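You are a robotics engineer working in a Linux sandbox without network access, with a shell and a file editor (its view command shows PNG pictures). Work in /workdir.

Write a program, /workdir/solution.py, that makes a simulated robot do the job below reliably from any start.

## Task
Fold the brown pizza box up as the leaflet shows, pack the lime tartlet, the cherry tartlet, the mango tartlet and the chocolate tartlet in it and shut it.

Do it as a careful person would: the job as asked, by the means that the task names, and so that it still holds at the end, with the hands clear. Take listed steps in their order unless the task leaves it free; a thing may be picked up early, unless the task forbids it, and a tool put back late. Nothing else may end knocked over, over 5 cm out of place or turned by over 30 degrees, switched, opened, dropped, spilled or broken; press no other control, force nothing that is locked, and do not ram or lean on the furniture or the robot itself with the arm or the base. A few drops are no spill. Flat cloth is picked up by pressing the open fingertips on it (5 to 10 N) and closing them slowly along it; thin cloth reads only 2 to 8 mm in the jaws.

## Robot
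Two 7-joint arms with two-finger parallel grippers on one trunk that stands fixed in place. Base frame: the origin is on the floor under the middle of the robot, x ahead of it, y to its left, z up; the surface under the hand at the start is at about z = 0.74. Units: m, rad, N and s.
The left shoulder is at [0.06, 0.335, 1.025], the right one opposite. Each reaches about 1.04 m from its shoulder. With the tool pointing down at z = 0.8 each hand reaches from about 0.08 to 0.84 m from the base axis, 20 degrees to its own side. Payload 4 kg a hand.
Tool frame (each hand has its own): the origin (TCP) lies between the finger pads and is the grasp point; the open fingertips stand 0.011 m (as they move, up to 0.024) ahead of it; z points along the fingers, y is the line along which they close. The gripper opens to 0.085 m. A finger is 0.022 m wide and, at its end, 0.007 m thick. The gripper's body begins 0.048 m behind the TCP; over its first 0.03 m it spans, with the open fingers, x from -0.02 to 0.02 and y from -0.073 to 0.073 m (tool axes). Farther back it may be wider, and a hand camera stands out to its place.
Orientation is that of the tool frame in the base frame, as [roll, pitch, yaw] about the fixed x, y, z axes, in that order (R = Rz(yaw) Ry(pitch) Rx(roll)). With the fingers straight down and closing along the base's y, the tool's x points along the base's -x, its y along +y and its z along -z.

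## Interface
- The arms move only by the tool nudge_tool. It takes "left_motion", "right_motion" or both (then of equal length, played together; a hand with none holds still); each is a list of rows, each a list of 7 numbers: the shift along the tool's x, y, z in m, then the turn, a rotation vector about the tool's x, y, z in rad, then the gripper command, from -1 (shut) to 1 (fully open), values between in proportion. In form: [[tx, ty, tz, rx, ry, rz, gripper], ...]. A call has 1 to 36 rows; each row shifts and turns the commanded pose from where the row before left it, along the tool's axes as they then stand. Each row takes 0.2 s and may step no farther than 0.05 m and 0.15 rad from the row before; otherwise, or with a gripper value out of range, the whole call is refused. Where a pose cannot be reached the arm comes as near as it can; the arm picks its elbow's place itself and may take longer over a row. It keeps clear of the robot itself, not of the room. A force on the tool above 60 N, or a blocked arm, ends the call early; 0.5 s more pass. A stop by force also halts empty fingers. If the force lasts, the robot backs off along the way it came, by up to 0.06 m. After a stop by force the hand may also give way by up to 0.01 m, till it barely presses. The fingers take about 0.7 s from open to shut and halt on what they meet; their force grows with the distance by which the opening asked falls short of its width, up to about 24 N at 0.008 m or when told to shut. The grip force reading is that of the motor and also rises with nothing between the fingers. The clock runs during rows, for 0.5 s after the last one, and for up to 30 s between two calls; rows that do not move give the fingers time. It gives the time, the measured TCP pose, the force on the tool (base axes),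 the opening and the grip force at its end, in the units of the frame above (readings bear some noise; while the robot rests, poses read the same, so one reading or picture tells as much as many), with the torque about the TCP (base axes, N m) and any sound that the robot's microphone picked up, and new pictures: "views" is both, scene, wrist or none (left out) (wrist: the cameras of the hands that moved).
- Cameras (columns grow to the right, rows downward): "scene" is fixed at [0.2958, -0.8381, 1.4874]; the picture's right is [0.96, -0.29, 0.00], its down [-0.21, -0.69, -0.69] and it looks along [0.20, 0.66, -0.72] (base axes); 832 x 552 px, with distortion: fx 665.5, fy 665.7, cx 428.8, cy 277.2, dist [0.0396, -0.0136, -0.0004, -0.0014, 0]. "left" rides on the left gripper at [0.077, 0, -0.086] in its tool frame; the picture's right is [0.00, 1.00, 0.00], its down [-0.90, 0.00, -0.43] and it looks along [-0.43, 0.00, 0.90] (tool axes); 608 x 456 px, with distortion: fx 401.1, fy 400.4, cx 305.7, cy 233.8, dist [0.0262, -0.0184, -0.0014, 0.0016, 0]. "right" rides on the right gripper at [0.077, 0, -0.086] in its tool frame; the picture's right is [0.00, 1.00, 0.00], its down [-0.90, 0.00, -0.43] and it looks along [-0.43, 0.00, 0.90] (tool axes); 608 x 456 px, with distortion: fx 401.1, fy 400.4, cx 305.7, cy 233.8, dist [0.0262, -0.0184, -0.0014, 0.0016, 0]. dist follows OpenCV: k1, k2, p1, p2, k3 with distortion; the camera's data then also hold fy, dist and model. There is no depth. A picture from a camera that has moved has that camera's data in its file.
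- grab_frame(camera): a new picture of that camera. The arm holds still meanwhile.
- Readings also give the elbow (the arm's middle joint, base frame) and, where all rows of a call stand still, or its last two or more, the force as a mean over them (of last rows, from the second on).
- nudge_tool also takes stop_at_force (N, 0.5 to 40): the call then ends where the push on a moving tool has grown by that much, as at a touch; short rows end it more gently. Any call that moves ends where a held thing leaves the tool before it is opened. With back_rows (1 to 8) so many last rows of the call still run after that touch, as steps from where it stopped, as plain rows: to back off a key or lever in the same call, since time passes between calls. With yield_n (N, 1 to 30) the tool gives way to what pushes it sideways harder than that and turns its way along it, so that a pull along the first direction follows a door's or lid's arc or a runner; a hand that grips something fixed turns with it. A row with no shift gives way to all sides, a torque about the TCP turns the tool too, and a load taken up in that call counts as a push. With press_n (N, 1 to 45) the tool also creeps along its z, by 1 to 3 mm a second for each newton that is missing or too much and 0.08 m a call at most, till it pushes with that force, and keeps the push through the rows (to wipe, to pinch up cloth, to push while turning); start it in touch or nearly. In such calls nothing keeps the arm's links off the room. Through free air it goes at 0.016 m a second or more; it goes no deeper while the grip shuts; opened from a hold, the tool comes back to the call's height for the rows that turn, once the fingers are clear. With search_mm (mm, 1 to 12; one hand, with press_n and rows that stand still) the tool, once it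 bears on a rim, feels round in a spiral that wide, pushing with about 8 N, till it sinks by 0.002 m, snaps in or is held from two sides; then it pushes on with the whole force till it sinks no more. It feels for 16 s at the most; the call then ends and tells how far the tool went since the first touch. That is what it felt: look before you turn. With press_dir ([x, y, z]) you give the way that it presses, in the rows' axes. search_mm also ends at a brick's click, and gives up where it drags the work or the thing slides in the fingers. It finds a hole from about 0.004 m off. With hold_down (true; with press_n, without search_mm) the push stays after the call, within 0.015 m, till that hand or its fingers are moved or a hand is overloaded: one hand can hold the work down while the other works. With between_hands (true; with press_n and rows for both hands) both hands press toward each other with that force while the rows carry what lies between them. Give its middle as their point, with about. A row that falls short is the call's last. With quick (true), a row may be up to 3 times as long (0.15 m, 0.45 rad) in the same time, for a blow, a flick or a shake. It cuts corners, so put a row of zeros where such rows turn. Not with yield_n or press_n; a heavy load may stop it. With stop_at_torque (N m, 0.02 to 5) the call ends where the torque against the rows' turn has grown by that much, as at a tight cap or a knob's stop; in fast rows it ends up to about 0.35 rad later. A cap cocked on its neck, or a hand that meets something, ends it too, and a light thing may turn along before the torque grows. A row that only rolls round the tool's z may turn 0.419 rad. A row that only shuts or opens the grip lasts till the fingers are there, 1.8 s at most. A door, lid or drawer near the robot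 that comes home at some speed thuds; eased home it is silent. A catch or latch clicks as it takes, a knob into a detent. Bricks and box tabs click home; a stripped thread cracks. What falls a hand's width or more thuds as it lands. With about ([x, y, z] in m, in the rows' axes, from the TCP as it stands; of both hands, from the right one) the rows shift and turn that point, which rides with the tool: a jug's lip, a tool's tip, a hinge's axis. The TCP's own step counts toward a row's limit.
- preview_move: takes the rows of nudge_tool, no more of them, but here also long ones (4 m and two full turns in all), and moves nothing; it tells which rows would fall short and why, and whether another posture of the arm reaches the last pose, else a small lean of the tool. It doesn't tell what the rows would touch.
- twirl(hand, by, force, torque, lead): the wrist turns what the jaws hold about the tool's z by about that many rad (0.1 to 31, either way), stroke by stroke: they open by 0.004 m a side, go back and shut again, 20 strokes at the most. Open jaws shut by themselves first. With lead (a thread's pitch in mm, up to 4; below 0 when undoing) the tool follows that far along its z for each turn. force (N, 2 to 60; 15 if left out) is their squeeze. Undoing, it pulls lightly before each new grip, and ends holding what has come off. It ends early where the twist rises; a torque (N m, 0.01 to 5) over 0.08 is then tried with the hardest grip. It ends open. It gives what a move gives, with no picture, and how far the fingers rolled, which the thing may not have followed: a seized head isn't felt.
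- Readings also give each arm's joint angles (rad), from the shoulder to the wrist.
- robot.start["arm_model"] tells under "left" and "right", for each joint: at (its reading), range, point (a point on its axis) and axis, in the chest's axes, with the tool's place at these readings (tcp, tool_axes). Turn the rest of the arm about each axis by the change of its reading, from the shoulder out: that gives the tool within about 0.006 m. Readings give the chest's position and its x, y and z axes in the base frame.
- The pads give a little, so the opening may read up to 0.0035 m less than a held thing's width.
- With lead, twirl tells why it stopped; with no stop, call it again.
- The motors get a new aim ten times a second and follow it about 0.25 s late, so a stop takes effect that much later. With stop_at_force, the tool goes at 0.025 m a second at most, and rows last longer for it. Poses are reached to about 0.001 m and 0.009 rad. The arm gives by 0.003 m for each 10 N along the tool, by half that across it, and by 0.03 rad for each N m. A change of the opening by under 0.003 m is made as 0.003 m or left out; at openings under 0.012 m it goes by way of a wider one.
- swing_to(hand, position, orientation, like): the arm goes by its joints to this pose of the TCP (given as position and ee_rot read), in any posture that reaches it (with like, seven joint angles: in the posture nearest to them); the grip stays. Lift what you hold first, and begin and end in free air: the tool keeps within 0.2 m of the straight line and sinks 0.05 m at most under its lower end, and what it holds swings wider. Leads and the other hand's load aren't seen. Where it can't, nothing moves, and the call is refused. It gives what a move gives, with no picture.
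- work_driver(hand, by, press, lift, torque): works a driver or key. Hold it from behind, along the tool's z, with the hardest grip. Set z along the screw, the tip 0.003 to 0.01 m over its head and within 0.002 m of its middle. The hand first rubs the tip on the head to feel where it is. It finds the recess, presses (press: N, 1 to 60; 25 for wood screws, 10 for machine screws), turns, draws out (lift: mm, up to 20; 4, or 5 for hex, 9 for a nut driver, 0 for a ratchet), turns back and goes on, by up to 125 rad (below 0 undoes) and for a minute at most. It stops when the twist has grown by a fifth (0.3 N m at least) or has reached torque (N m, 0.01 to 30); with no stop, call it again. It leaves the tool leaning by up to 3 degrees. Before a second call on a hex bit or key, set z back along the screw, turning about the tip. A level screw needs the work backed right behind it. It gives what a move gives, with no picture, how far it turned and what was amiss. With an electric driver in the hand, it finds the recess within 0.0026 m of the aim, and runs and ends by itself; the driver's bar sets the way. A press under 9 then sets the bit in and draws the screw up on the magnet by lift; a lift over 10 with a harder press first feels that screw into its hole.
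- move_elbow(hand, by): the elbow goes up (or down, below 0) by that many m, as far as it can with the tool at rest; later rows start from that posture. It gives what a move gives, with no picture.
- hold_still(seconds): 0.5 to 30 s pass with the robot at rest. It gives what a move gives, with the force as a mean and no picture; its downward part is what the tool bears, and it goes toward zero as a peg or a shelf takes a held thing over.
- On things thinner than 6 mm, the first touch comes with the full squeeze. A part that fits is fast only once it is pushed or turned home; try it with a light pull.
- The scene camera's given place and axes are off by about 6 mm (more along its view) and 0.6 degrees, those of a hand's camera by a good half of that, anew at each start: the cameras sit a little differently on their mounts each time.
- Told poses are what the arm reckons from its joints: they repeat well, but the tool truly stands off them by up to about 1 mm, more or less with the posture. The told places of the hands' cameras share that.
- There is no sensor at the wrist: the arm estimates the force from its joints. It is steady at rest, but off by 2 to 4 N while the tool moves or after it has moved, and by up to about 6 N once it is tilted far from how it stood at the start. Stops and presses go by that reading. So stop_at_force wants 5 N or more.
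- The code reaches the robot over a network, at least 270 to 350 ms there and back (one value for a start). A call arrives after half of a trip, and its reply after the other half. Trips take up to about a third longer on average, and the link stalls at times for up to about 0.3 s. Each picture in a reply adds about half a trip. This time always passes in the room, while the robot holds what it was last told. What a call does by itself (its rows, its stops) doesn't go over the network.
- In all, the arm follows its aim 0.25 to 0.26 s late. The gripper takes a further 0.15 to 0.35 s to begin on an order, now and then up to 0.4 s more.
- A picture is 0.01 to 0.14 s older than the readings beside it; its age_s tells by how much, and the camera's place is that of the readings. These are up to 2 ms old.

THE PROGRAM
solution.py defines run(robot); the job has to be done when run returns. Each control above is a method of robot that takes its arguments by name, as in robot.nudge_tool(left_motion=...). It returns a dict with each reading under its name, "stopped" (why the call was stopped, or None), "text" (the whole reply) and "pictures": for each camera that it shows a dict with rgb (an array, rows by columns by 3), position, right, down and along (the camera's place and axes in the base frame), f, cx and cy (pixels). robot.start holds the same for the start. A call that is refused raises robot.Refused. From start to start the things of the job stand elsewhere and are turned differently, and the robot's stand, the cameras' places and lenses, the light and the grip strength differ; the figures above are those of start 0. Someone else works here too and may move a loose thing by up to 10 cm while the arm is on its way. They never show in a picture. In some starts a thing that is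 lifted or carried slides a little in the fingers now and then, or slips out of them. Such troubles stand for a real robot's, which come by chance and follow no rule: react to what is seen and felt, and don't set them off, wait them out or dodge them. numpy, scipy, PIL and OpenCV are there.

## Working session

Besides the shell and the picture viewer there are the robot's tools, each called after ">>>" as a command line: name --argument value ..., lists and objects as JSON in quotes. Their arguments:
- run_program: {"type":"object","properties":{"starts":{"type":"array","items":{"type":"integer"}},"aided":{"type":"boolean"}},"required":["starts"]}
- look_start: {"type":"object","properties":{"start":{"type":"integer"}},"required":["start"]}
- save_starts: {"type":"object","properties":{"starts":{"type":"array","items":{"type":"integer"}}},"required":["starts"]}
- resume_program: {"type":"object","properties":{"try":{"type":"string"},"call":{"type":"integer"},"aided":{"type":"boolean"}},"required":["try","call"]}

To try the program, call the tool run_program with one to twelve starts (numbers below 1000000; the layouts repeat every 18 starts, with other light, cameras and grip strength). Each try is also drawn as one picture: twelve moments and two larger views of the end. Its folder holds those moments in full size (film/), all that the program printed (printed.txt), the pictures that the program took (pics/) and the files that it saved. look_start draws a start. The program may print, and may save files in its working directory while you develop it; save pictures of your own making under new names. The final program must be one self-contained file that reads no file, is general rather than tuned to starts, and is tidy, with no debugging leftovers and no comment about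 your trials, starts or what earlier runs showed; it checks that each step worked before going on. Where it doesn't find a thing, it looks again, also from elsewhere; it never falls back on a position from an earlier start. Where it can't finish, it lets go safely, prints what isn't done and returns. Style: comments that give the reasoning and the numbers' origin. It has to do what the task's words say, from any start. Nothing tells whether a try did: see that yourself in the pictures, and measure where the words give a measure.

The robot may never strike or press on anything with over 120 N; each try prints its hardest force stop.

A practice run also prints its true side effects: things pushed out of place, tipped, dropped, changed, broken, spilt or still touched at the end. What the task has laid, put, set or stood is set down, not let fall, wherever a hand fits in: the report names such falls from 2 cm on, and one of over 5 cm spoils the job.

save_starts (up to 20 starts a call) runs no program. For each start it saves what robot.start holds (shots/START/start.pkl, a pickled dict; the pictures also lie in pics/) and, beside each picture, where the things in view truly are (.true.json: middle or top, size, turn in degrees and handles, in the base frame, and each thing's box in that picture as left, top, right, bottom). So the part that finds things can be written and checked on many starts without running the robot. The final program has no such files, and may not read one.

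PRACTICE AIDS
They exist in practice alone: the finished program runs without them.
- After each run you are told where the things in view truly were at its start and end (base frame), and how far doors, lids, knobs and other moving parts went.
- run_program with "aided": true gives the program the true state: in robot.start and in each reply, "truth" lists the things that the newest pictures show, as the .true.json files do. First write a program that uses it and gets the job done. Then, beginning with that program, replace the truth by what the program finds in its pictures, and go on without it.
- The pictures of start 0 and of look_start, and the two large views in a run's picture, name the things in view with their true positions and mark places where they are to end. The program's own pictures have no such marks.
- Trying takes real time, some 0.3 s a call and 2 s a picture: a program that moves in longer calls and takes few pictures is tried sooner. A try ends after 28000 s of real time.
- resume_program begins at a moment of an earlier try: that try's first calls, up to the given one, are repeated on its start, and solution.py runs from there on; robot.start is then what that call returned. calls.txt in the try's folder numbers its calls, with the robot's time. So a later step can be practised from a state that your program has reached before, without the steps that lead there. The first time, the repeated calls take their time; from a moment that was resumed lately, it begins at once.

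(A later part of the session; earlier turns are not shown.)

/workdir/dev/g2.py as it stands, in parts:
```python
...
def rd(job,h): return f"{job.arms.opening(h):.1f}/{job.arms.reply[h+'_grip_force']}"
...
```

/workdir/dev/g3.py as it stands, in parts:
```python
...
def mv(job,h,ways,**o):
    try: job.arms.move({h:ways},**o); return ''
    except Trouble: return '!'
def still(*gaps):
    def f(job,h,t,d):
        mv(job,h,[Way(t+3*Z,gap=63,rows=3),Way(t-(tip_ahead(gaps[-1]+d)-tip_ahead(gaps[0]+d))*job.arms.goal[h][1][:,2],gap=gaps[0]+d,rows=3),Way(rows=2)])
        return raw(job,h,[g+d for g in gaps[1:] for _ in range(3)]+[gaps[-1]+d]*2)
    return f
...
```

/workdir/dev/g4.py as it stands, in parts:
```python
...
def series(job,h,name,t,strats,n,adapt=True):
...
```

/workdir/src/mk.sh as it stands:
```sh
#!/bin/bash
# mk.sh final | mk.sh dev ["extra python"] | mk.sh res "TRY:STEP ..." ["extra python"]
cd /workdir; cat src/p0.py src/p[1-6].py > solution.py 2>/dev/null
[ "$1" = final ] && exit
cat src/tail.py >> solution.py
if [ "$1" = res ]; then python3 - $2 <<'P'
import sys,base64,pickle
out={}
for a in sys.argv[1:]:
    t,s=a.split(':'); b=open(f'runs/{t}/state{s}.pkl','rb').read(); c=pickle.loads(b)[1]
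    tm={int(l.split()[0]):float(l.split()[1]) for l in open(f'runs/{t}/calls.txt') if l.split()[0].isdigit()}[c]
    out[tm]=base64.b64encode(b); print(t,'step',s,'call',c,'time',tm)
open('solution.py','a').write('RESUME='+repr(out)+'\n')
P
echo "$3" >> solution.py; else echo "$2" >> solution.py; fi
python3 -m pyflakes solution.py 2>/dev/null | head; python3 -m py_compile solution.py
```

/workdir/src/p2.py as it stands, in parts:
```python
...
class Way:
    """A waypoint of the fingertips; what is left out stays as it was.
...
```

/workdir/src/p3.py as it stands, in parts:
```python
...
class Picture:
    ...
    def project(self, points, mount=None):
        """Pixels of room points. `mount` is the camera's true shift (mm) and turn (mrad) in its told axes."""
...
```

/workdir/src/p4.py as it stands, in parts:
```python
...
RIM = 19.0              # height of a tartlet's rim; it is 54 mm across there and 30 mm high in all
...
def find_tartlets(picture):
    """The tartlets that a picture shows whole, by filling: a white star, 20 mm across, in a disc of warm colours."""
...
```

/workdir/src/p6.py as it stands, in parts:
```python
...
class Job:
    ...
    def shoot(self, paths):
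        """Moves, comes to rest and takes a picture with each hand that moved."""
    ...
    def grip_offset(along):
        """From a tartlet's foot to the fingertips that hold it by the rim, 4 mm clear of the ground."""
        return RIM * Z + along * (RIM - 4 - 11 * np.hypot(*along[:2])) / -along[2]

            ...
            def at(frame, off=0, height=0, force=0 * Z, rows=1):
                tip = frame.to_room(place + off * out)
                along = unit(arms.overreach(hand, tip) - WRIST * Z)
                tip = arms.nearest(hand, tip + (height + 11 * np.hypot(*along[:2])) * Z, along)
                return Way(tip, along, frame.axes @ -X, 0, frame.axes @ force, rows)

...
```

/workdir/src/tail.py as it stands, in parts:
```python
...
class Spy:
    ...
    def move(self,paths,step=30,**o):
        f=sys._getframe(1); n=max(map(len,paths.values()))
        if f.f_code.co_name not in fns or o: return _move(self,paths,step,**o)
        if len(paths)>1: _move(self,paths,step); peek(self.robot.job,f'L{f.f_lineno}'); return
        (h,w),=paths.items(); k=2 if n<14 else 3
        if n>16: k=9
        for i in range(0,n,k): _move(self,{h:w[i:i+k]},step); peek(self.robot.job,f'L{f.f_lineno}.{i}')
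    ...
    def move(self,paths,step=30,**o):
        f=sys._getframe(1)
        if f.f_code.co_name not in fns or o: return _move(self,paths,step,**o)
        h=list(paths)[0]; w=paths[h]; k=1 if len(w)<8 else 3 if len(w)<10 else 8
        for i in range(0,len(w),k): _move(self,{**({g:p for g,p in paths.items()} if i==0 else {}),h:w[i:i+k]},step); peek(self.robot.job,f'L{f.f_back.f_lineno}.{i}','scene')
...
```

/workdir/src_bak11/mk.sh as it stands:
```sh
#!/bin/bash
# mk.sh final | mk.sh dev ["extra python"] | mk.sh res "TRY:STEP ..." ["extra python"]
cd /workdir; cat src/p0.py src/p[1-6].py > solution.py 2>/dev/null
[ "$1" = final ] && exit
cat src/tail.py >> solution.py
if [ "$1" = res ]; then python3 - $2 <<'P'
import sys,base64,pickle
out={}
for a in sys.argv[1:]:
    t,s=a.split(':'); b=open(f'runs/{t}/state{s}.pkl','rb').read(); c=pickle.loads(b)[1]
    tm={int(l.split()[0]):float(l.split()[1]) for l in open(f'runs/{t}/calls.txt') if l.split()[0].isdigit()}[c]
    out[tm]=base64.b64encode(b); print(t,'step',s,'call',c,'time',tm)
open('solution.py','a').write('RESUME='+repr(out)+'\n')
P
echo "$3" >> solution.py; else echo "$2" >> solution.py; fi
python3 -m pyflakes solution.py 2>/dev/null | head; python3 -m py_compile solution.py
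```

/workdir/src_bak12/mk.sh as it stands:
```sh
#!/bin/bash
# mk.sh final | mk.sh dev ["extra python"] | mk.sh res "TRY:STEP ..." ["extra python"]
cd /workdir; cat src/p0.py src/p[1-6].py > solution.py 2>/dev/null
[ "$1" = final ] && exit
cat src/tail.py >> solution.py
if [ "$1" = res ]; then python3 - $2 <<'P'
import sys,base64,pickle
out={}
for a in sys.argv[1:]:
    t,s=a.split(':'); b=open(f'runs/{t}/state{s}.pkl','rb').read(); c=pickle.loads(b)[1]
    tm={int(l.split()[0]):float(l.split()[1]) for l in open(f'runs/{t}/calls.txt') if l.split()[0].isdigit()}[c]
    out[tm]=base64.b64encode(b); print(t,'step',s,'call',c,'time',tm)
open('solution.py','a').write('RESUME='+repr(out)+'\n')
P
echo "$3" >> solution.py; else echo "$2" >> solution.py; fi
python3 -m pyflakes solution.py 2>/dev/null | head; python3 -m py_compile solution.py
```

```bash
cd /workdir; for d in runs/098_*; do echo $d; grep -E "RES|^   [a-z]" $d/log.txt | grep -v choc | cut -c1-900; done
```

```text
runs/098_start241
[58] RES lime l lean0 
   c:(F-21,56 50.4/9.6)50.8/8.5 b:(F-32,58 52.0/12.5)50.8/6.1 a:(F-20,56 51.1/7.0)!51.7/4.7>49.1/0.0 b:(F-4,57 50.8/6.1)50.8/6.3 a:(F-22,57 51.7/8.0)!59.6/0.1>51.1/3.7 c:(F-20,54 50.4/10.6)50.4/7.1 c:(F-23,62 50.8/11.7)50.0/9.0 a:(F-18,68 51.7/8.1)50.8/5.0 b:(F-36,58 51.7/12.7)50.8/5.4 c:(F-19,61 50.8/13.2)50.4/7.2 a:(F-23,61 52.0/9.7)50.8/4.9 b:(F-36,59 51.7/12.6)50.8/4.9
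[110] RES cher r lean0 
   a:(F-3,58 50.8/5.3)50.4/4.6 c:(F-3,53 47.2/6.3)46.8/5.7 b-3:(F-35,64 48.8/10.1)47.2/4.3 c-3:(F-25,52 47.5/12.6)46.8/4.9 a-3:(F-24,60 46.8/9.1)46.4/5.6 b-3:(F-35,54 48.4/12.4)49.7/0.1>46.4/1.0
   d:48.8/9.2 d:48.8/8.4 d:48.8/8.7 d:48.8/9.1 d:48.8/8.8 d:48.4/10.9
[154] RES mang l lean10 
   b:(F-29,64 54.0/14.1)!56.9/1.4>49.1/0.7 c-3:(F-24,52 48.1/7.7)47.2/5.6 a-3:(F-23,53 44.8/22.5)46.4/2.8 a-4:(F-1,54! 46.4/1.9)46.4/2.4
   d:!47.2/1.5>46.4/0.8 d:46.4/0.6 d:46.4/0.7 d:46.8/0.2 d:46.8/0.1 d:46.1/0.5
runs/098_start247
[58] RES lime l lean0 
   a:(F0,58 51.6/3.7)51.6/3.5 c:(F-21,60 50.8/13.4)50.4/7.4 b:(F-36,57 51.6/13.4)50.4/6.7 a:(F-20,61 51.6/8.2)50.8/4.6 c:(F-21,63 51.2/14.0)50.4/7.7 b:(F-37,57 51.6/13.0)50.8/4.3 a:(F-26,57 51.6/10.3)50.8/5.2 b:(F-37,62 52.4/17.8)50.8/5.6 c:(F-27,56 51.2/13.0)50.4/9.0 a:(F-4,53 50.8/5.1)50.8/4.6 b:(F-35,58 51.6/14.6)50.8/6.5 c:(F-21,63 50.8/12.4)50.4/6.5
[126] RES cher r lean0 
   b:(F-31,57 51.6/10.5)50.4/3.0 a:(F-20,62 49.2/21.4)49.2/7.4 c:(F-16,69 50.4/11.3)50.0/4.2 b:(F-35,58 51.2/14.2)!49.2/4.6>49.6/1.7 a-2:(F-24,59 49.2/7.3)!50.4/0.0>57.6/0.0 c-3.5:(F-24,54 46.8/9.4)46.8/6.5 b-3.5:(F-34,48 48.0/11.0)47.2/5.8 c-3.5:(F-19,58 47.2/12.1)46.8/8.4 a-3.5:(F-18,52 48.0/7.4)!49.6/0.1>47.2/2.9 c-4:(F-2,54! 45.6/13.2)45.2/4.6
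   d:48.8/9.6 d:48.8/10.3 d:48.8/9.9 d:48.8/10.1 d:48.8/9.3 d:48.8/9.9
[178] RES mang l lean5 
   b:(F-34,52 52.0/14.2)!52.0/0.0>49.6/1.0 a-2:(F-21,54 46.0/20.1)!48.4/2.0 c-3:(F-22,54 47.6/8.8)46.8/6.7 c-3:(F-23,48 47.2/9.8)47.2/5.7 b-3:(F-6,57 50.4/0.3)!45.6/4.5 a-4:(F-23,50 46.8/6.7)!47.2/2.4>46.4/1.4
   d:48.8/8.4 d:48.8/8.7 d:48.8/8.5 d:48.4/9.9 d:48.8/8.3 d:48.8/8.6
runs/098_start250
[58] RES lime l lean0 
   a:(F-19,56 51.6/7.1)51.2/4.8 b:(F0,54 50.8/7.4)50.8/4.3 c:(F-2,54 50.4/8.5)50.4/8.1 a:(F-22,60 51.6/8.3)50.8/5.0 b:(F1,58! 51.2/3.7)50.8/4.6 c:(F-21,55 50.8/9.9)50.4/8.2 b:(F-31,56 51.6/14.8)50.4/7.0 a:(F-20,62 51.6/8.9)51.2/3.9 c:(F-21,57 50.8/13.8)50.4/6.9 a:(F-21,61 52.0/8.3)50.8/4.7 c:(F1,58 50.4/8.0)50.4/7.2 b:(F-30,56 51.6/12.9)50.8/5.5
[98] RES cher r lean0 
   b:(F-31,57 52.0/11.4)!49.6/0.1 c-1.5:(F-23,54 48.4/6.5)!50.4/0.0>47.2/0.1 a-3.0:(F-23,57! 45.2/5.9)47.6/0.1
   d:48.8/9.4 d:48.4/9.4 d:48.4/8.6 d:48.4/9.5 d:48.4/8.7 d:48.4/9.6
[158] RES mang l lean0 
   b:(F-4,54 50.0/5.4)49.6/4.6 a:(F-21,63 51.2/7.6)50.4/2.5 c:(F-21,56 50.4/12.8)49.6/4.6 a:(F-22,56 47.2/21.7)48.8/5.3 b-1:(F-33,57 50.8/14.8)49.2/4.0 c-1:(F2,56 47.6/0.3)!47.6/1.9 a-4:(F1,53 47.2/4.3)46.8/3.9 c-4:(F-1,50 52.0/4.8)45.6/4.4
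   d:48.8/9.3 d:48.8/9.8 d:48.4/10.9 d:48.8/9.7 d:48.8/8.9 d:48.8/8.9
```

```bash
cd /workdir; cat > dev/g5.py <<'P'
def widths(pic,place,side):
    "rim width along the jaws and across them, from the picture"
    out=[]; across=np.cross(Z,side); ang=np.radians(np.arange(0,360,3)); r=np.arange(20,32,0.1)
    dirs=np.cos(ang)[:,None]*side+np.sin(ang)[:,None]*across
    w=pic.at(pic.warmth,pic.project(place+RIM*Z+dirs[:,None]*r[None,:,None]))>0.22
    R=r[0]+0.1*w.sum(1); A=np.c_[np.ones(len(ang)),np.cos(ang),np.sin(ang),np.cos(2*ang),np.sin(2*ang)]
    c=np.linalg.lstsq(A,R,rcond=None)[0]
    return '[%.1fx%.1f]'%(2*(c[0]+c[3]),2*(c[0]-c[3]))
def measure(job,h,name,t):
    a=job.arms; side=a.goal[h][1][:,1]
    mv(job,h,[Way(gap=63,rows=4)]); mv(job,h,[Way(t+20*Z)])
    pic=job.shoot({h:[Way(t+60*Z,gap=85)]})[0]; p=find_tartlets(pic).get(name)
    if p is None: return '[unseen]',t
    t=p+job.grip_offset(a.goal[h][1][:,2]); a.move({h:[Way(t+48*Z,gap=70,rows=3),Way(t,rows=4)]})
    return widths(pic,p,side),t
def trial(gaps,n,g0=62):
    def fn(job,h,name,t):
        o,t=measure(job,h,name,t)
        for k in ((1,n) if name in('cherry','mango') else (n//3,)):
            o+=series(job,h,name,t,{'':still(g0,gaps[name])},k,False).replace('\n  ','').replace(':','')
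            o+=' L'+mv(job,h,[Way(t+30*Z),Way(t+30*Z+40*Y),Way(t+30*Z)],step=25)+mv(job,h,[Way(t),Way()],stop_at_force=8)+rd(job,h)
            w,t=measure(job,h,name,t); o+=' '+w
        return o
    return fn
P
src/mk.sh dev "$(cat dev/g2.py dev/g3.py dev/g4.py dev/g5.py; echo "EXP=experiment(trial({'lime':47,'cherry':46,'mango':46,'chocolate':49},20))")"
```

```text
(no output)
```

>>> run_program --starts '[241,247,250,216]' --aided false

```text
start 241: the program ran to its end; ended at 548 s after 241 calls; force stops 0; side effects: tartlet broken; tartlet broken; picture: runs/099_start241/film.png
truly, at the start (base frame, m): brown pizza box middle [0.612, -0.091, 0.741], turned -18.0 degrees; lime tartlet middle [0.529, 0.313, 0.755], turned -98.0 degrees; brown pizza box inside top [0.612, -0.089, 0.743], turned -18.0 degrees; cherry tartlet middle [0.615, -0.412, 0.755], turned 63.0 degrees; mango tartlet middle [0.789, 0.321, 0.755], turned -4.0 degrees; chocolate tartlet middle [0.737, -0.52, 0.755], turned -149.0 degrees; brown pizza box inner wall middle [0.559, -0.25, 0.741], turned to 0.0 degrees (shut 90.0, open 0.0); brown pizza box left front ear middle [0.467, -0.17, 0.741], turned to 0.0 degrees (shut 90.0, open 0.0); brown pizza box wall top middle [0.567, -0.227, 0.741], turned to 0.0 degrees (shut 90.0, open 0.0); brown pizza box front wall middle [0.575, -0.203, 0.741], turned to -0.0 degrees (shut 90.0, open 0.0); brown pizza box left back ear middle [0.541, 0.056, 0.741], turned to 0.0 degrees (shut 90.0, open 0.0); brown pizza box left lid wing middle [0.586, 0.164, 0.741], turned to 0.0 degrees (shut 90.0, open 0.0); brown pizza box left side middle [0.504, -0.056, 0.741], turned to 0.0 degrees (shut 90.0, open 0.0); brown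 pizza box right front ear middle [0.681, -0.241, 0.741], turned to 0.0 degrees (shut 90.0, open 0.0); brown pizza box back wall middle [0.649, 0.021, 0.741], turned to -0.0 degrees (shut 90.0, open 0.0); brown pizza box lid middle [0.684, 0.129, 0.741], turned to 0.0 degrees (shut 90.0, open 0.0)
truly, at the end (base frame, m): brown pizza box middle [0.612, -0.091, 0.741], turned -18.0 degrees; lime tartlet middle [0.529, 0.314, 0.755], turned -100.0 degrees; brown pizza box inside top [0.612, -0.089, 0.743], turned -18.0 degrees; cherry tartlet middle [0.616, -0.417, 0.755], turned 56.0 degrees; mango tartlet middle [0.794, 0.322, 0.755], turned -7.0 degrees; chocolate tartlet middle [0.738, -0.522, 0.755], turned -146.0 degrees; brown pizza box lid flap middle [0.718, 0.232, 0.741], turned to 0.0 degrees (shut 90.0, open 0.0); brown pizza box lid middle [0.684, 0.129, 0.741], turned to 0.0 degrees (shut 90.0, open 0.0); brown pizza box right lid wing middle [0.783, 0.099, 0.741], turned to 0.0 degrees (shut 90.0, open 0.0); brown pizza box left lid wing middle [0.586, 0.164, 0.741], turned to 0.0 degrees (shut 90.0, open 0.0); brown pizza box right front ear middle [0.681, -0.241, 0.741], turned to 0.0 degrees (shut 90.0, open 0.0); brown pizza box inner wall middle [0.559, -0.25, 0.741], turned to 0.0 degrees (shut 90.0, open 0.0); brown pizza box back wall middle [0.649, 0.021, 0.741], turned to -0.0 degrees (shut 90.0, open 0.0); brown pizza box right back ear middle [0.756, -0.015, 0.741], turned to 0.0 degrees (shut 90.0, open 0.0); brown pizza box wall top middle [0.567, -0.227, 0.741], turned to 0.0 degrees (shut 90.0, open 0.0); brown pizza box front wall middle [0.575, -0.203, 0.741], turned to -0.0 degrees (shut 90.0, open 0.0)
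truly, parts that move: brown pizza box inner wall turns from 90 (shut) to 0 (open) degrees: 0 at the start, 0 to 0 on the way, 0 at the end; brown pizza box left front ear turns from 90 (shut) to 0 (open) degrees: 0 at the start, 0 to 0 on the way, 0 at the end; brown pizza box wall top turns from 90 (shut) to 0 (open) degrees: 0 at the start, 0 to 0 on the way, 0 at the end; brown pizza box front wall turns from 90 (shut) to 0 (open) degrees: -0 at the start, -0 to -0 on the way, -0 at the end; brown pizza box left back ear turns from 90 (shut) to 0 (open) degrees: 0 at the start, 0 to 0 on the way, 0 at the end; brown pizza box left lid wing turns from 90 (shut) to 0 (open) degrees: 0 at the start, 0 to 0 on the way, 0 at the end; brown pizza box left side turns from 90 (shut) to 0 (open) degrees: 0 at the start, 0 to 0 on the way, 0 at the end; brown pizza box right front ear turns from 90 (shut) to 0 (open) degrees: 0 at the start, 0 to 0 on the way, 0 at the end

start 247: the program ran to its end; ended at 546 s after 241 calls; force stops 0; side effects: none; picture: runs/099_start247/film.png
truly, at the start (base frame, m): brown pizza box middle [0.594, 0.038, 0.741], turned 21.0 degrees; lime tartlet middle [0.524, 0.456, 0.755], turned 36.0 degrees; brown pizza box inside top [0.593, 0.039, 0.743], turned 21.0 degrees; cherry tartlet middle [0.521, -0.352, 0.755], turned 170.0 degrees; mango tartlet middle [0.764, 0.333, 0.755], turned -83.0 degrees; chocolate tartlet middle [0.637, -0.342, 0.755], turned -146.0 degrees; brown pizza box lid middle [0.51, 0.253, 0.741], turned to 0.0 degrees (shut 90.0, open 0.0); brown pizza box lid flap middle [0.471, 0.354, 0.741], turned to 0.0 degrees (shut 90.0, open 0.0); brown pizza box left lid wing middle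 [0.412, 0.218, 0.741], turned to 0.0 degrees (shut 90.0, open 0.0); brown pizza box right lid wing middle [0.606, 0.293, 0.741], turned to 0.0 degrees (shut 90.0, open 0.0); brown pizza box back wall middle [0.551, 0.148, 0.741], turned to -0.0 degrees (shut 90.0, open 0.0); brown pizza box left back ear middle [0.446, 0.106, 0.741], turned to 0.0 degrees (shut 90.0, open 0.0); brown pizza box left front ear middle [0.532, -0.116, 0.741], turned to 0.0 degrees (shut 90.0, open 0.0); brown pizza box right back ear middle [0.656, 0.188, 0.741], turned to 0.0 degrees (shut 90.0, open 0.0); brown pizza box inner wall middle [0.654, -0.119, 0.741], turned to 0.0 degrees (shut 90.0, open 0.0); brown pizza box wall top middle [0.646, -0.096, 0.741], turned to 0.0 degrees (shut 90.0, open 0.0)
truly, at the end (base frame, m): brown pizza box middle [0.594, 0.038, 0.741], turned 21.0 degrees; brown pizza box inside top [0.593, 0.039, 0.743], turned 21.0 degrees; cherry tartlet middle [0.523, -0.352, 0.755], turned 169.0 degrees; mango tartlet middle [0.766, 0.332, 0.755], turned -79.0 degrees; chocolate tartlet middle [0.638, -0.342, 0.755], turned -146.0 degrees; brown pizza box right lid wing middle [0.606, 0.293, 0.741], turned to 0.0 degrees (shut 90.0, open 0.0); brown pizza box right back ear middle [0.656, 0.188, 0.741], turned to 0.0 degrees (shut 90.0, open 0.0); brown pizza box inner wall middle [0.654, -0.119, 0.741], turned to 0.0 degrees (shut 90.0, open 0.0); brown pizza box wall top middle [0.646, -0.096, 0.741], turned to 0.0 degrees (shut 90.0, open 0.0); brown pizza box left front ear middle [0.532, -0.116, 0.741], turned to 0.0 degrees (shut 90.0, open 0.0); brown pizza box right side middle [0.699, 0.078, 0.741], turned to 0.0 degrees (shut 90.0, open 0.0);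 brown pizza box front wall middle [0.637, -0.073, 0.741], turned to -0.0 degrees (shut 90.0, open 0.0); brown pizza box lid middle [0.51, 0.253, 0.741], turned to 0.0 degrees (shut 90.0, open 0.0); brown pizza box back wall middle [0.551, 0.148, 0.741], turned to -0.0 degrees (shut 90.0, open 0.0); box leaflet middle [0.874, 0.047, 0.873], turned -83.0 degrees; brown pizza box right front ear middle [0.743, -0.034, 0.741], turned to 0.0 degrees (shut 90.0, open 0.0)
truly, parts that move: brown pizza box lid turns from 90 (shut) to 0 (open) degrees: 0 at the start, 0 to 0 on the way, 0 at the end; brown pizza box lid flap turns from 90 (shut) to 0 (open) degrees: 0 at the start, 0 to 0 on the way, 0 at the end; brown pizza box left lid wing turns from 90 (shut) to 0 (open) degrees: 0 at the start, 0 to 0 on the way, 0 at the end; brown pizza box right lid wing turns from 90 (shut) to 0 (open) degrees: 0 at the start, 0 to 0 on the way, 0 at the end; brown pizza box back wall turns from 90 (shut) to 0 (open) degrees: -0 at the start, -0 to -0 on the way, -0 at the end; brown pizza box left back ear turns from 90 (shut) to 0 (open) degrees: 0 at the start, 0 to 0 on the way, 0 at the end; brown pizza box left front ear turns from 90 (shut) to 0 (open) degrees: 0 at the start, 0 to 0 on the way, 0 at the end; brown pizza box right back ear turns from 90 (shut) to 0 (open) degrees: 0 at the start, 0 to 0 on the way, 0 at the end

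start 250: the program ran to its end; ended at 535 s after 241 calls; force stops 0; side effects: tartlet broken; picture: runs/099_start250/film.png
truly, at the start (base frame, m): brown pizza box middle [0.542, -0.037, 0.741], turned -16.0 degrees; lime tartlet middle [0.396, 0.157, 0.755], turned -148.0 degrees; brown pizza box inside top [0.543, -0.035, 0.743], turned -16.0 degrees; cherry tartlet middle [0.442, -0.383, 0.755], turned 96.0 degrees; mango tartlet middle [0.639, 0.377, 0.755], turned -12.0 degrees; chocolate tartlet middle [0.523, -0.318, 0.755], turned -8.0 degrees; brown pizza box inner wall middle [0.496, -0.198, 0.741], turned to 0.0 degrees (shut 90.0, open 0.0); brown pizza box wall top middle [0.503, -0.175, 0.741], turned to 0.0 degrees (shut 90.0, open 0.0); brown pizza box front wall middle [0.51, -0.151, 0.741], turned to -0.0 degrees (shut 90.0, open 0.0); brown pizza box right front ear middle [0.618, -0.184, 0.741], turned to 0.0 degrees (shut 90.0, open 0.0); brown pizza box left front ear middle [0.401, -0.122, 0.741], turned to 0.0 degrees (shut 90.0, open 0.0); brown pizza box right side middle [0.651, -0.068, 0.741], turned to 0.0 degrees (shut 90.0, open 0.0); brown pizza box left back ear middle [0.466, 0.107, 0.741], turned to 0.0 degrees (shut 90.0, open 0.0); brown pizza box left side middle [0.434, -0.006, 0.741], turned to 0.0 degrees (shut 90.0, open 0.0); brown pizza box left lid wing middle [0.507, 0.217, 0.741], turned to 0.0 degrees (shut 90.0, open 0.0); brown pizza box back wall middle [0.575, 0.077, 0.741], turned to -0.0 degrees (shut 90.0, open 0.0)
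truly, at the end (base frame, m): brown pizza box middle [0.542, -0.037, 0.741], turned -16.0 degrees; brown pizza box inside top [0.543, -0.035, 0.743], turned -16.0 degrees; cherry tartlet middle [0.441, -0.385, 0.755], turned 101.0 degrees; mango tartlet middle [0.641, 0.375, 0.755], turned -11.0 degrees; chocolate tartlet middle [0.524, -0.32, 0.755], turned -12.0 degrees; brown pizza box lid flap middle [0.636, 0.29, 0.741], turned to 0.0 degrees (shut 90.0, open 0.0); brown pizza box inner wall middle [0.496, -0.198, 0.741], turned to 0.0 degrees (shut 90.0, open 0.0); brown pizza box wall top middle [0.503, -0.175, 0.741], turned to 0.0 degrees (shut 90.0, open 0.0); brown pizza box right front ear middle [0.618, -0.184, 0.741], turned to 0.0 degrees (shut 90.0, open 0.0); brown pizza box front wall middle [0.51, -0.151, 0.741], turned to -0.0 degrees (shut 90.0, open 0.0); brown pizza box lid middle [0.606, 0.185, 0.741], turned to 0.0 degrees (shut 90.0, open 0.0); brown pizza box right lid wing middle [0.707, 0.159, 0.741], turned to 0.0 degrees (shut 90.0, open 0.0); brown pizza box left front ear middle [0.401, -0.122, 0.741], turned to 0.0 degrees (shut 90.0, open 0.0); brown pizza box right side middle [0.651, -0.068, 0.741], turned to 0.0 degrees (shut 90.0, open 0.0); brown pizza box back wall middle [0.575, 0.077, 0.741], turned to -0.0 degrees (shut 90.0, open 0.0); brown pizza box left back ear middle [0.466, 0.107, 0.741], turned to 0.0 degrees (shut 90.0, open 0.0)
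truly, parts that move: brown pizza box inner wall turns from 90 (shut) to 0 (open) degrees: 0 at the start, 0 to 0 on the way, 0 at the end; brown pizza box wall top turns from 90 (shut) to 0 (open) degrees: 0 at the start, 0 to 0 on the way, 0 at the end; brown pizza box front wall turns from 90 (shut) to 0 (open) degrees: -0 at the start, -0 to -0 on the way, -0 at the end; brown pizza box right front ear turns from 90 (shut) to 0 (open) degrees: 0 at the start, 0 to 0 on the way, 0 at the end; brown pizza box left front ear turns from 90 (shut) to 0 (open) degrees: 0 at the start, 0 to 0 on the way, 0 at the end; brown pizza box right side turns from 90 (shut) to 0 (open) degrees: 0 at the start, 0 to 0 on the way, 0 at the end; brown pizza box left back ear turns from 90 (shut) to 0 (open) degrees: 0 at the start, 0 to 0 on the way, 0 at the end; brown pizza box left side turns from 90 (shut) to 0 (open) degrees: 0 at the start, 0 to 0 on the way, 0 at the end

start 216: the program ran to its end; ended at 492 s after 210 calls; force stops 0; side effects: none; picture: runs/099_start216/film.png
truly, at the start (base frame, m): brown pizza box middle [0.473, -0.071, 0.741], turned 163.0 degrees; lime tartlet middle [0.546, 0.23, 0.755], turned 13.0 degrees; brown pizza box inside top [0.473, -0.073, 0.743], turned 163.0 degrees; cherry tartlet middle [0.511, -0.522, 0.755], turned -168.0 degrees; mango tartlet middle [0.749, 0.186, 0.755], turned -150.0 degrees; chocolate tartlet middle [0.661, -0.372, 0.755], turned 172.0 degrees; brown pizza box left lid wing middle [0.506, -0.325, 0.741], turned to 0.0 degrees (shut 90.0, open 0.0); brown pizza box lid flap middle [0.376, -0.397, 0.741], turned to 0.0 degrees (shut 90.0, open 0.0); brown pizza box lid middle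 [0.407, -0.293, 0.741], turned to 0.0 degrees (shut 90.0, open 0.0); brown pizza box inner wall middle [0.521, 0.089, 0.741], turned to 0.0 degrees (shut 90.0, open 0.0); brown pizza box wall top middle [0.514, 0.066, 0.741], turned to 0.0 degrees (shut 90.0, open 0.0); brown pizza box front wall middle [0.507, 0.042, 0.741], turned to -0.0 degrees (shut 90.0, open 0.0); brown pizza box left back ear middle [0.548, -0.216, 0.741], turned to 0.0 degrees (shut 90.0, open 0.0); brown pizza box right front ear middle [0.399, 0.076, 0.741], turned to 0.0 degrees (shut 90.0, open 0.0); brown pizza box back wall middle [0.439, -0.185, 0.741], turned to -0.0 degrees (shut 90.0, open 0.0); brown pizza box left front ear middle [0.616, 0.012, 0.741], turned to -0.0 degrees (shut 90.0, open 0.0)
truly, at the end (base frame, m): brown pizza box middle [0.473, -0.071, 0.741], turned 163.0 degrees; lime tartlet middle [0.577, 0.154, 0.755], turned 4.0 degrees; brown pizza box inside top [0.473, -0.073, 0.743], turned 163.0 degrees; cherry tartlet middle [0.512, -0.519, 0.755], turned -168.0 degrees; mango tartlet middle [0.752, 0.186, 0.755], turned -146.0 degrees; chocolate tartlet middle [0.661, -0.371, 0.755], turned 171.0 degrees; brown pizza box left lid wing middle [0.506, -0.325, 0.741], turned to 0.0 degrees (shut 90.0, open 0.0); brown pizza box left back ear middle [0.548, -0.216, 0.741], turned to 0.0 degrees (shut 90.0, open 0.0); brown pizza box left front ear middle [0.616, 0.012, 0.741], turned to -0.0 degrees (shut 90.0, open 0.0); brown pizza box inner wall middle [0.521, 0.089, 0.741], turned to 0.0 degrees (shut 90.0, open 0.0); brown pizza box lid middle [0.407, -0.293, 0.741], turned to 0.0 degrees (shut 90.0, open 0.0); brown pizza box wall top middle [0.514,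 0.066, 0.741], turned to 0.0 degrees (shut 90.0, open 0.0); brown pizza box left side middle [0.582, -0.104, 0.741], turned to 0.0 degrees (shut 90.0, open 0.0); brown pizza box front wall middle [0.507, 0.042, 0.741], turned to -0.0 degrees (shut 90.0, open 0.0); brown pizza box lid flap middle [0.376, -0.397, 0.741], turned to 0.0 degrees (shut 90.0, open 0.0); brown pizza box back wall middle [0.439, -0.185, 0.741], turned to -0.0 degrees (shut 90.0, open 0.0)
truly, parts that move: brown pizza box left lid wing turns from 90 (shut) to 0 (open) degrees: 0 at the start, 0 to 0 on the way, 0 at the end; brown pizza box lid flap turns from 90 (shut) to 0 (open) degrees: 0 at the start, 0 to 0 on the way, 0 at the end; brown pizza box lid turns from 90 (shut) to 0 (open) degrees: 0 at the start, 0 to 0 on the way, 0 at the end; brown pizza box inner wall turns from 90 (shut) to 0 (open) degrees: 0 at the start, 0 to 0 on the way, 0 at the end; brown pizza box wall top turns from 90 (shut) to 0 (open) degrees: 0 at the start, 0 to 0 on the way, 0 at the end; brown pizza box front wall turns from 90 (shut) to 0 (open) degrees: -0 at the start, -0 to -0 on the way, -0 at the end; brown pizza box left back ear turns from 90 (shut) to 0 (open) degrees: 0 at the start, 0 to 0 on the way, 0 at the end; brown pizza box right front ear turns from 90 (shut) to 0 (open) degrees: 0 at the start, 0 to 0 on the way, 0 at the end
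```

```bash
cd /workdir; for d in runs/099_*; do echo $d; grep -E "RES|^   [a-z]" $d/log.txt | cut -c1-900; done
```

```text
runs/099_start216
[9] RES lime unseen
[91] RES cher r lean0 [54.1x55.6] 49.3/7.4 L49.3/6.7 [54.1x55.6] 49.3/7.5 49.3/7.1 49.3/8.1 49.7/7.1 49.3/7.8 49.3/6.9 49.3/8.3 49.3/7.0 49.7/7.1 49.3/7.0 49.3/7.1 49.3/6.8 49.3/7.0 49.3/7.2 49.3/7.1 49.7/6.9 49.3/8.2 49.3/7.0 49.7/7.1 49.3/7.7 L49.3/7.5 [54.0x55.7]
[175] RES mang l lean5 [53.9x55.2] 50.0/8.1 L50.0/6.7 [54.0x55.2] 49.7/7.4 49.7/7.8 49.7/7.1 49.7/8.4 49.7/6.7 49.7/7.5 49.7/6.7 49.3/8.6 49.7/6.9 49.3/7.6 49.3/7.1 49.3/8.6 49.7/7.1 49.3/7.9 49.3/7.1 49.3/8.3 49.7/6.7 49.3/7.7 49.3/8.0 49.3/6.8 L49.3/7.2 [53.9x55.2]
[208] RES choc r lean0 [52.8x53.5] 52.6/7.2 52.6/6.7 52.6/7.5 52.6/5.7 52.6/5.2 52.6/5.4 L52.6/7.3 [52.8x53.7]
runs/099_start241
[38] RES lime l lean0 [54.7x55.8] 50.4/10.6 50.4/11.6 50.4/12.4 50.4/11.2 50.4/9.8 50.4/11.0 L50.4/11.0 [54.7x55.9]
[122] RES cher r lean0 [54.0x55.1] 49.1/9.2 L49.1/9.6 [53.6x55.2] 49.1/9.6 49.1/8.9 49.1/8.5 49.1/8.7 49.1/9.0 48.4/8.0 48.8/9.1 !50.8/2.0>47.2/1.6 46.8/2.0 !46.8/0.6 46.8/0.0 46.4/1.3 46.8/0.9 46.8/0.1 46.8/0.4 46.4/0.9 46.4/0.0 46.4/0.4 46.8/0.3 46.8/0.8 L46.8/0.9 [48.3x55.1]
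[206] RES mang l lean10 [54.4x56.2] 48.8/8.2 L48.8/9.2 [53.6x56.4] 48.8/9.2 48.8/8.7 48.8/9.0 48.8/9.0 48.8/9.1 48.8/9.4 48.8/8.8 48.8/9.3 48.8/8.8 48.8/9.1 48.8/9.0 48.8/9.7 48.8/9.1 !46.8/0.4 46.4/1.1 46.4/0.6 46.8/0.7 46.8/0.3 46.8/0.7 46.4/1.4 L46.1/1.0 [48.2x56.4]
[239] RES choc r lean5 [54.0x55.4] 52.0/11.0 52.0/9.3 52.0/9.8 52.0/9.4 52.0/9.3 52.0/9.9 L52.0/9.2 [54.1x55.4]
runs/099_start247
[38] RES lime l lean0 [54.7x55.4] 50.4/9.9 50.4/10.9 50.0/10.7 50.0/11.3 50.0/10.0 50.0/9.8 L50.0/10.1 [54.5x55.4]
[122] RES cher r lean0 [54.4x55.2] 48.8/10.9 L!48.8/10.4 [54.4x55.4] 48.8/11.1 48.8/10.0 49.2/8.7 48.8/9.4 48.8/8.9 48.8/9.9 48.8/9.6 48.8/10.1 48.8/9.0 48.8/8.4 48.8/10.5 48.8/9.7 48.8/10.5 48.8/10.5 48.8/10.4 48.8/9.9 48.8/11.1 48.8/10.3 48.8/10.0 48.8/9.7 L48.8/9.8 [54.4x55.3]
[206] RES mang l lean5 [54.6x55.8] 48.8/9.9 L49.2/10.0 [54.8x56.0] 48.8/8.4 48.8/8.5 48.8/8.5 48.8/8.1 49.2/8.1 48.8/9.6 48.8/8.2 49.2/8.3 48.8/8.5 48.8/8.9 48.8/8.3 48.8/7.9 48.8/8.7 48.8/8.4 48.4/9.2 48.8/7.8 48.8/8.2 48.8/8.4 48.4/9.0 48.4/8.9 L48.4/8.6 [54.1x55.7]
[239] RES choc r lean0 [54.4x55.4] 52.0/10.8 52.0/8.3 52.0/10.8 52.0/8.5 52.0/10.5 52.0/8.4 L52.0/9.0 [54.4x55.3]
runs/099_start250
[38] RES lime l lean0 [54.8x56.0] 50.4/11.2 50.0/11.5 50.4/12.1 50.0/11.2 50.0/11.8 50.0/10.9 L50.4/10.9 [54.7x56.0]
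[122] RES cher r lean0 [54.6x55.5] 48.8/10.4 L!48.8/10.3 [54.4x55.2] 48.8/10.6 48.8/11.1 48.4/8.3 48.0/8.6 46.0/5.6 46.8/3.6 47.2/2.6 47.2/2.9 !48.8/0.0>46.4/0.7 46.8/1.3 46.8/0.5 46.4/0.8 46.4/0.8 46.4/0.1 46.8/0.1 46.4/1.0 46.4/0.7 46.4/0.4 46.8/0.1 46.8/0.5 L46.8/0.6 [49.0x55.2]
[206] RES mang l lean0 [55.2x56.1] 48.8/8.9 L48.8/9.5 [55.1x56.0] 48.8/11.5 48.8/8.4 48.8/9.9 48.8/9.7 48.8/9.8 48.8/9.5 48.8/10.0 48.8/11.4 48.8/9.6 48.8/9.2 48.8/9.2 48.8/9.4 48.8/9.9 48.8/9.7 48.8/11.2 48.8/9.4 48.8/9.5 48.8/9.4 48.8/8.5 48.8/9.7 L48.8/9.4 [55.0x56.0]
[239] RES choc r lean0 [54.3x55.3] 52.4/11.6 52.4/11.4 52.4/12.2 52.4/10.3 52.4/11.7 52.4/9.7 L!52.0/11.0 [54.5x55.3]
```

```bash
cd /workdir; wc -l src/*.py; cat src/mk.sh
```

```text
   13 src/p0.py
   74 src/p1.py
  165 src/p2.py
  254 src/p3.py
   79 src/p4.py
  126 src/p5.py
  767 src/p6.py
   16 src/t1.py
   22 src/t2.py
   86 src/tail.py
 1602 total
#!/bin/bash
# mk.sh final | mk.sh dev ["extra python"] | mk.sh res "TRY:STEP ..." ["extra python"]
cd /workdir; cat src/p0.py src/p[1-6].py > solution.py 2>/dev/null
[ "$1" = final ] && exit
cat src/tail.py >> solution.py
if [ "$1" = res ]; then python3 - $2 <<'P'
import sys,base64,pickle
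out={}
for a in sys.argv[1:]:
    t,s=a.split(':'); b=open(f'runs/{t}/state{s}.pkl','rb').read(); c=pickle.loads(b)[1]
    tm={int(l.split()[0]):float(l.split()[1]) for l in open(f'runs/{t}/calls.txt') if l.split()[0].isdigit()}[c]
    out[tm]=base64.b64encode(b); print(t,'step',s,'call',c,'time',tm)
open('solution.py','a').write('RESUME='+repr(out)+'\n')
P
echo "$3" >> solution.py; else echo "$2" >> solution.py; fi
python3 -m pyflakes solution.py 2>/dev/null | head; python3 -m py_compile solution.py
```

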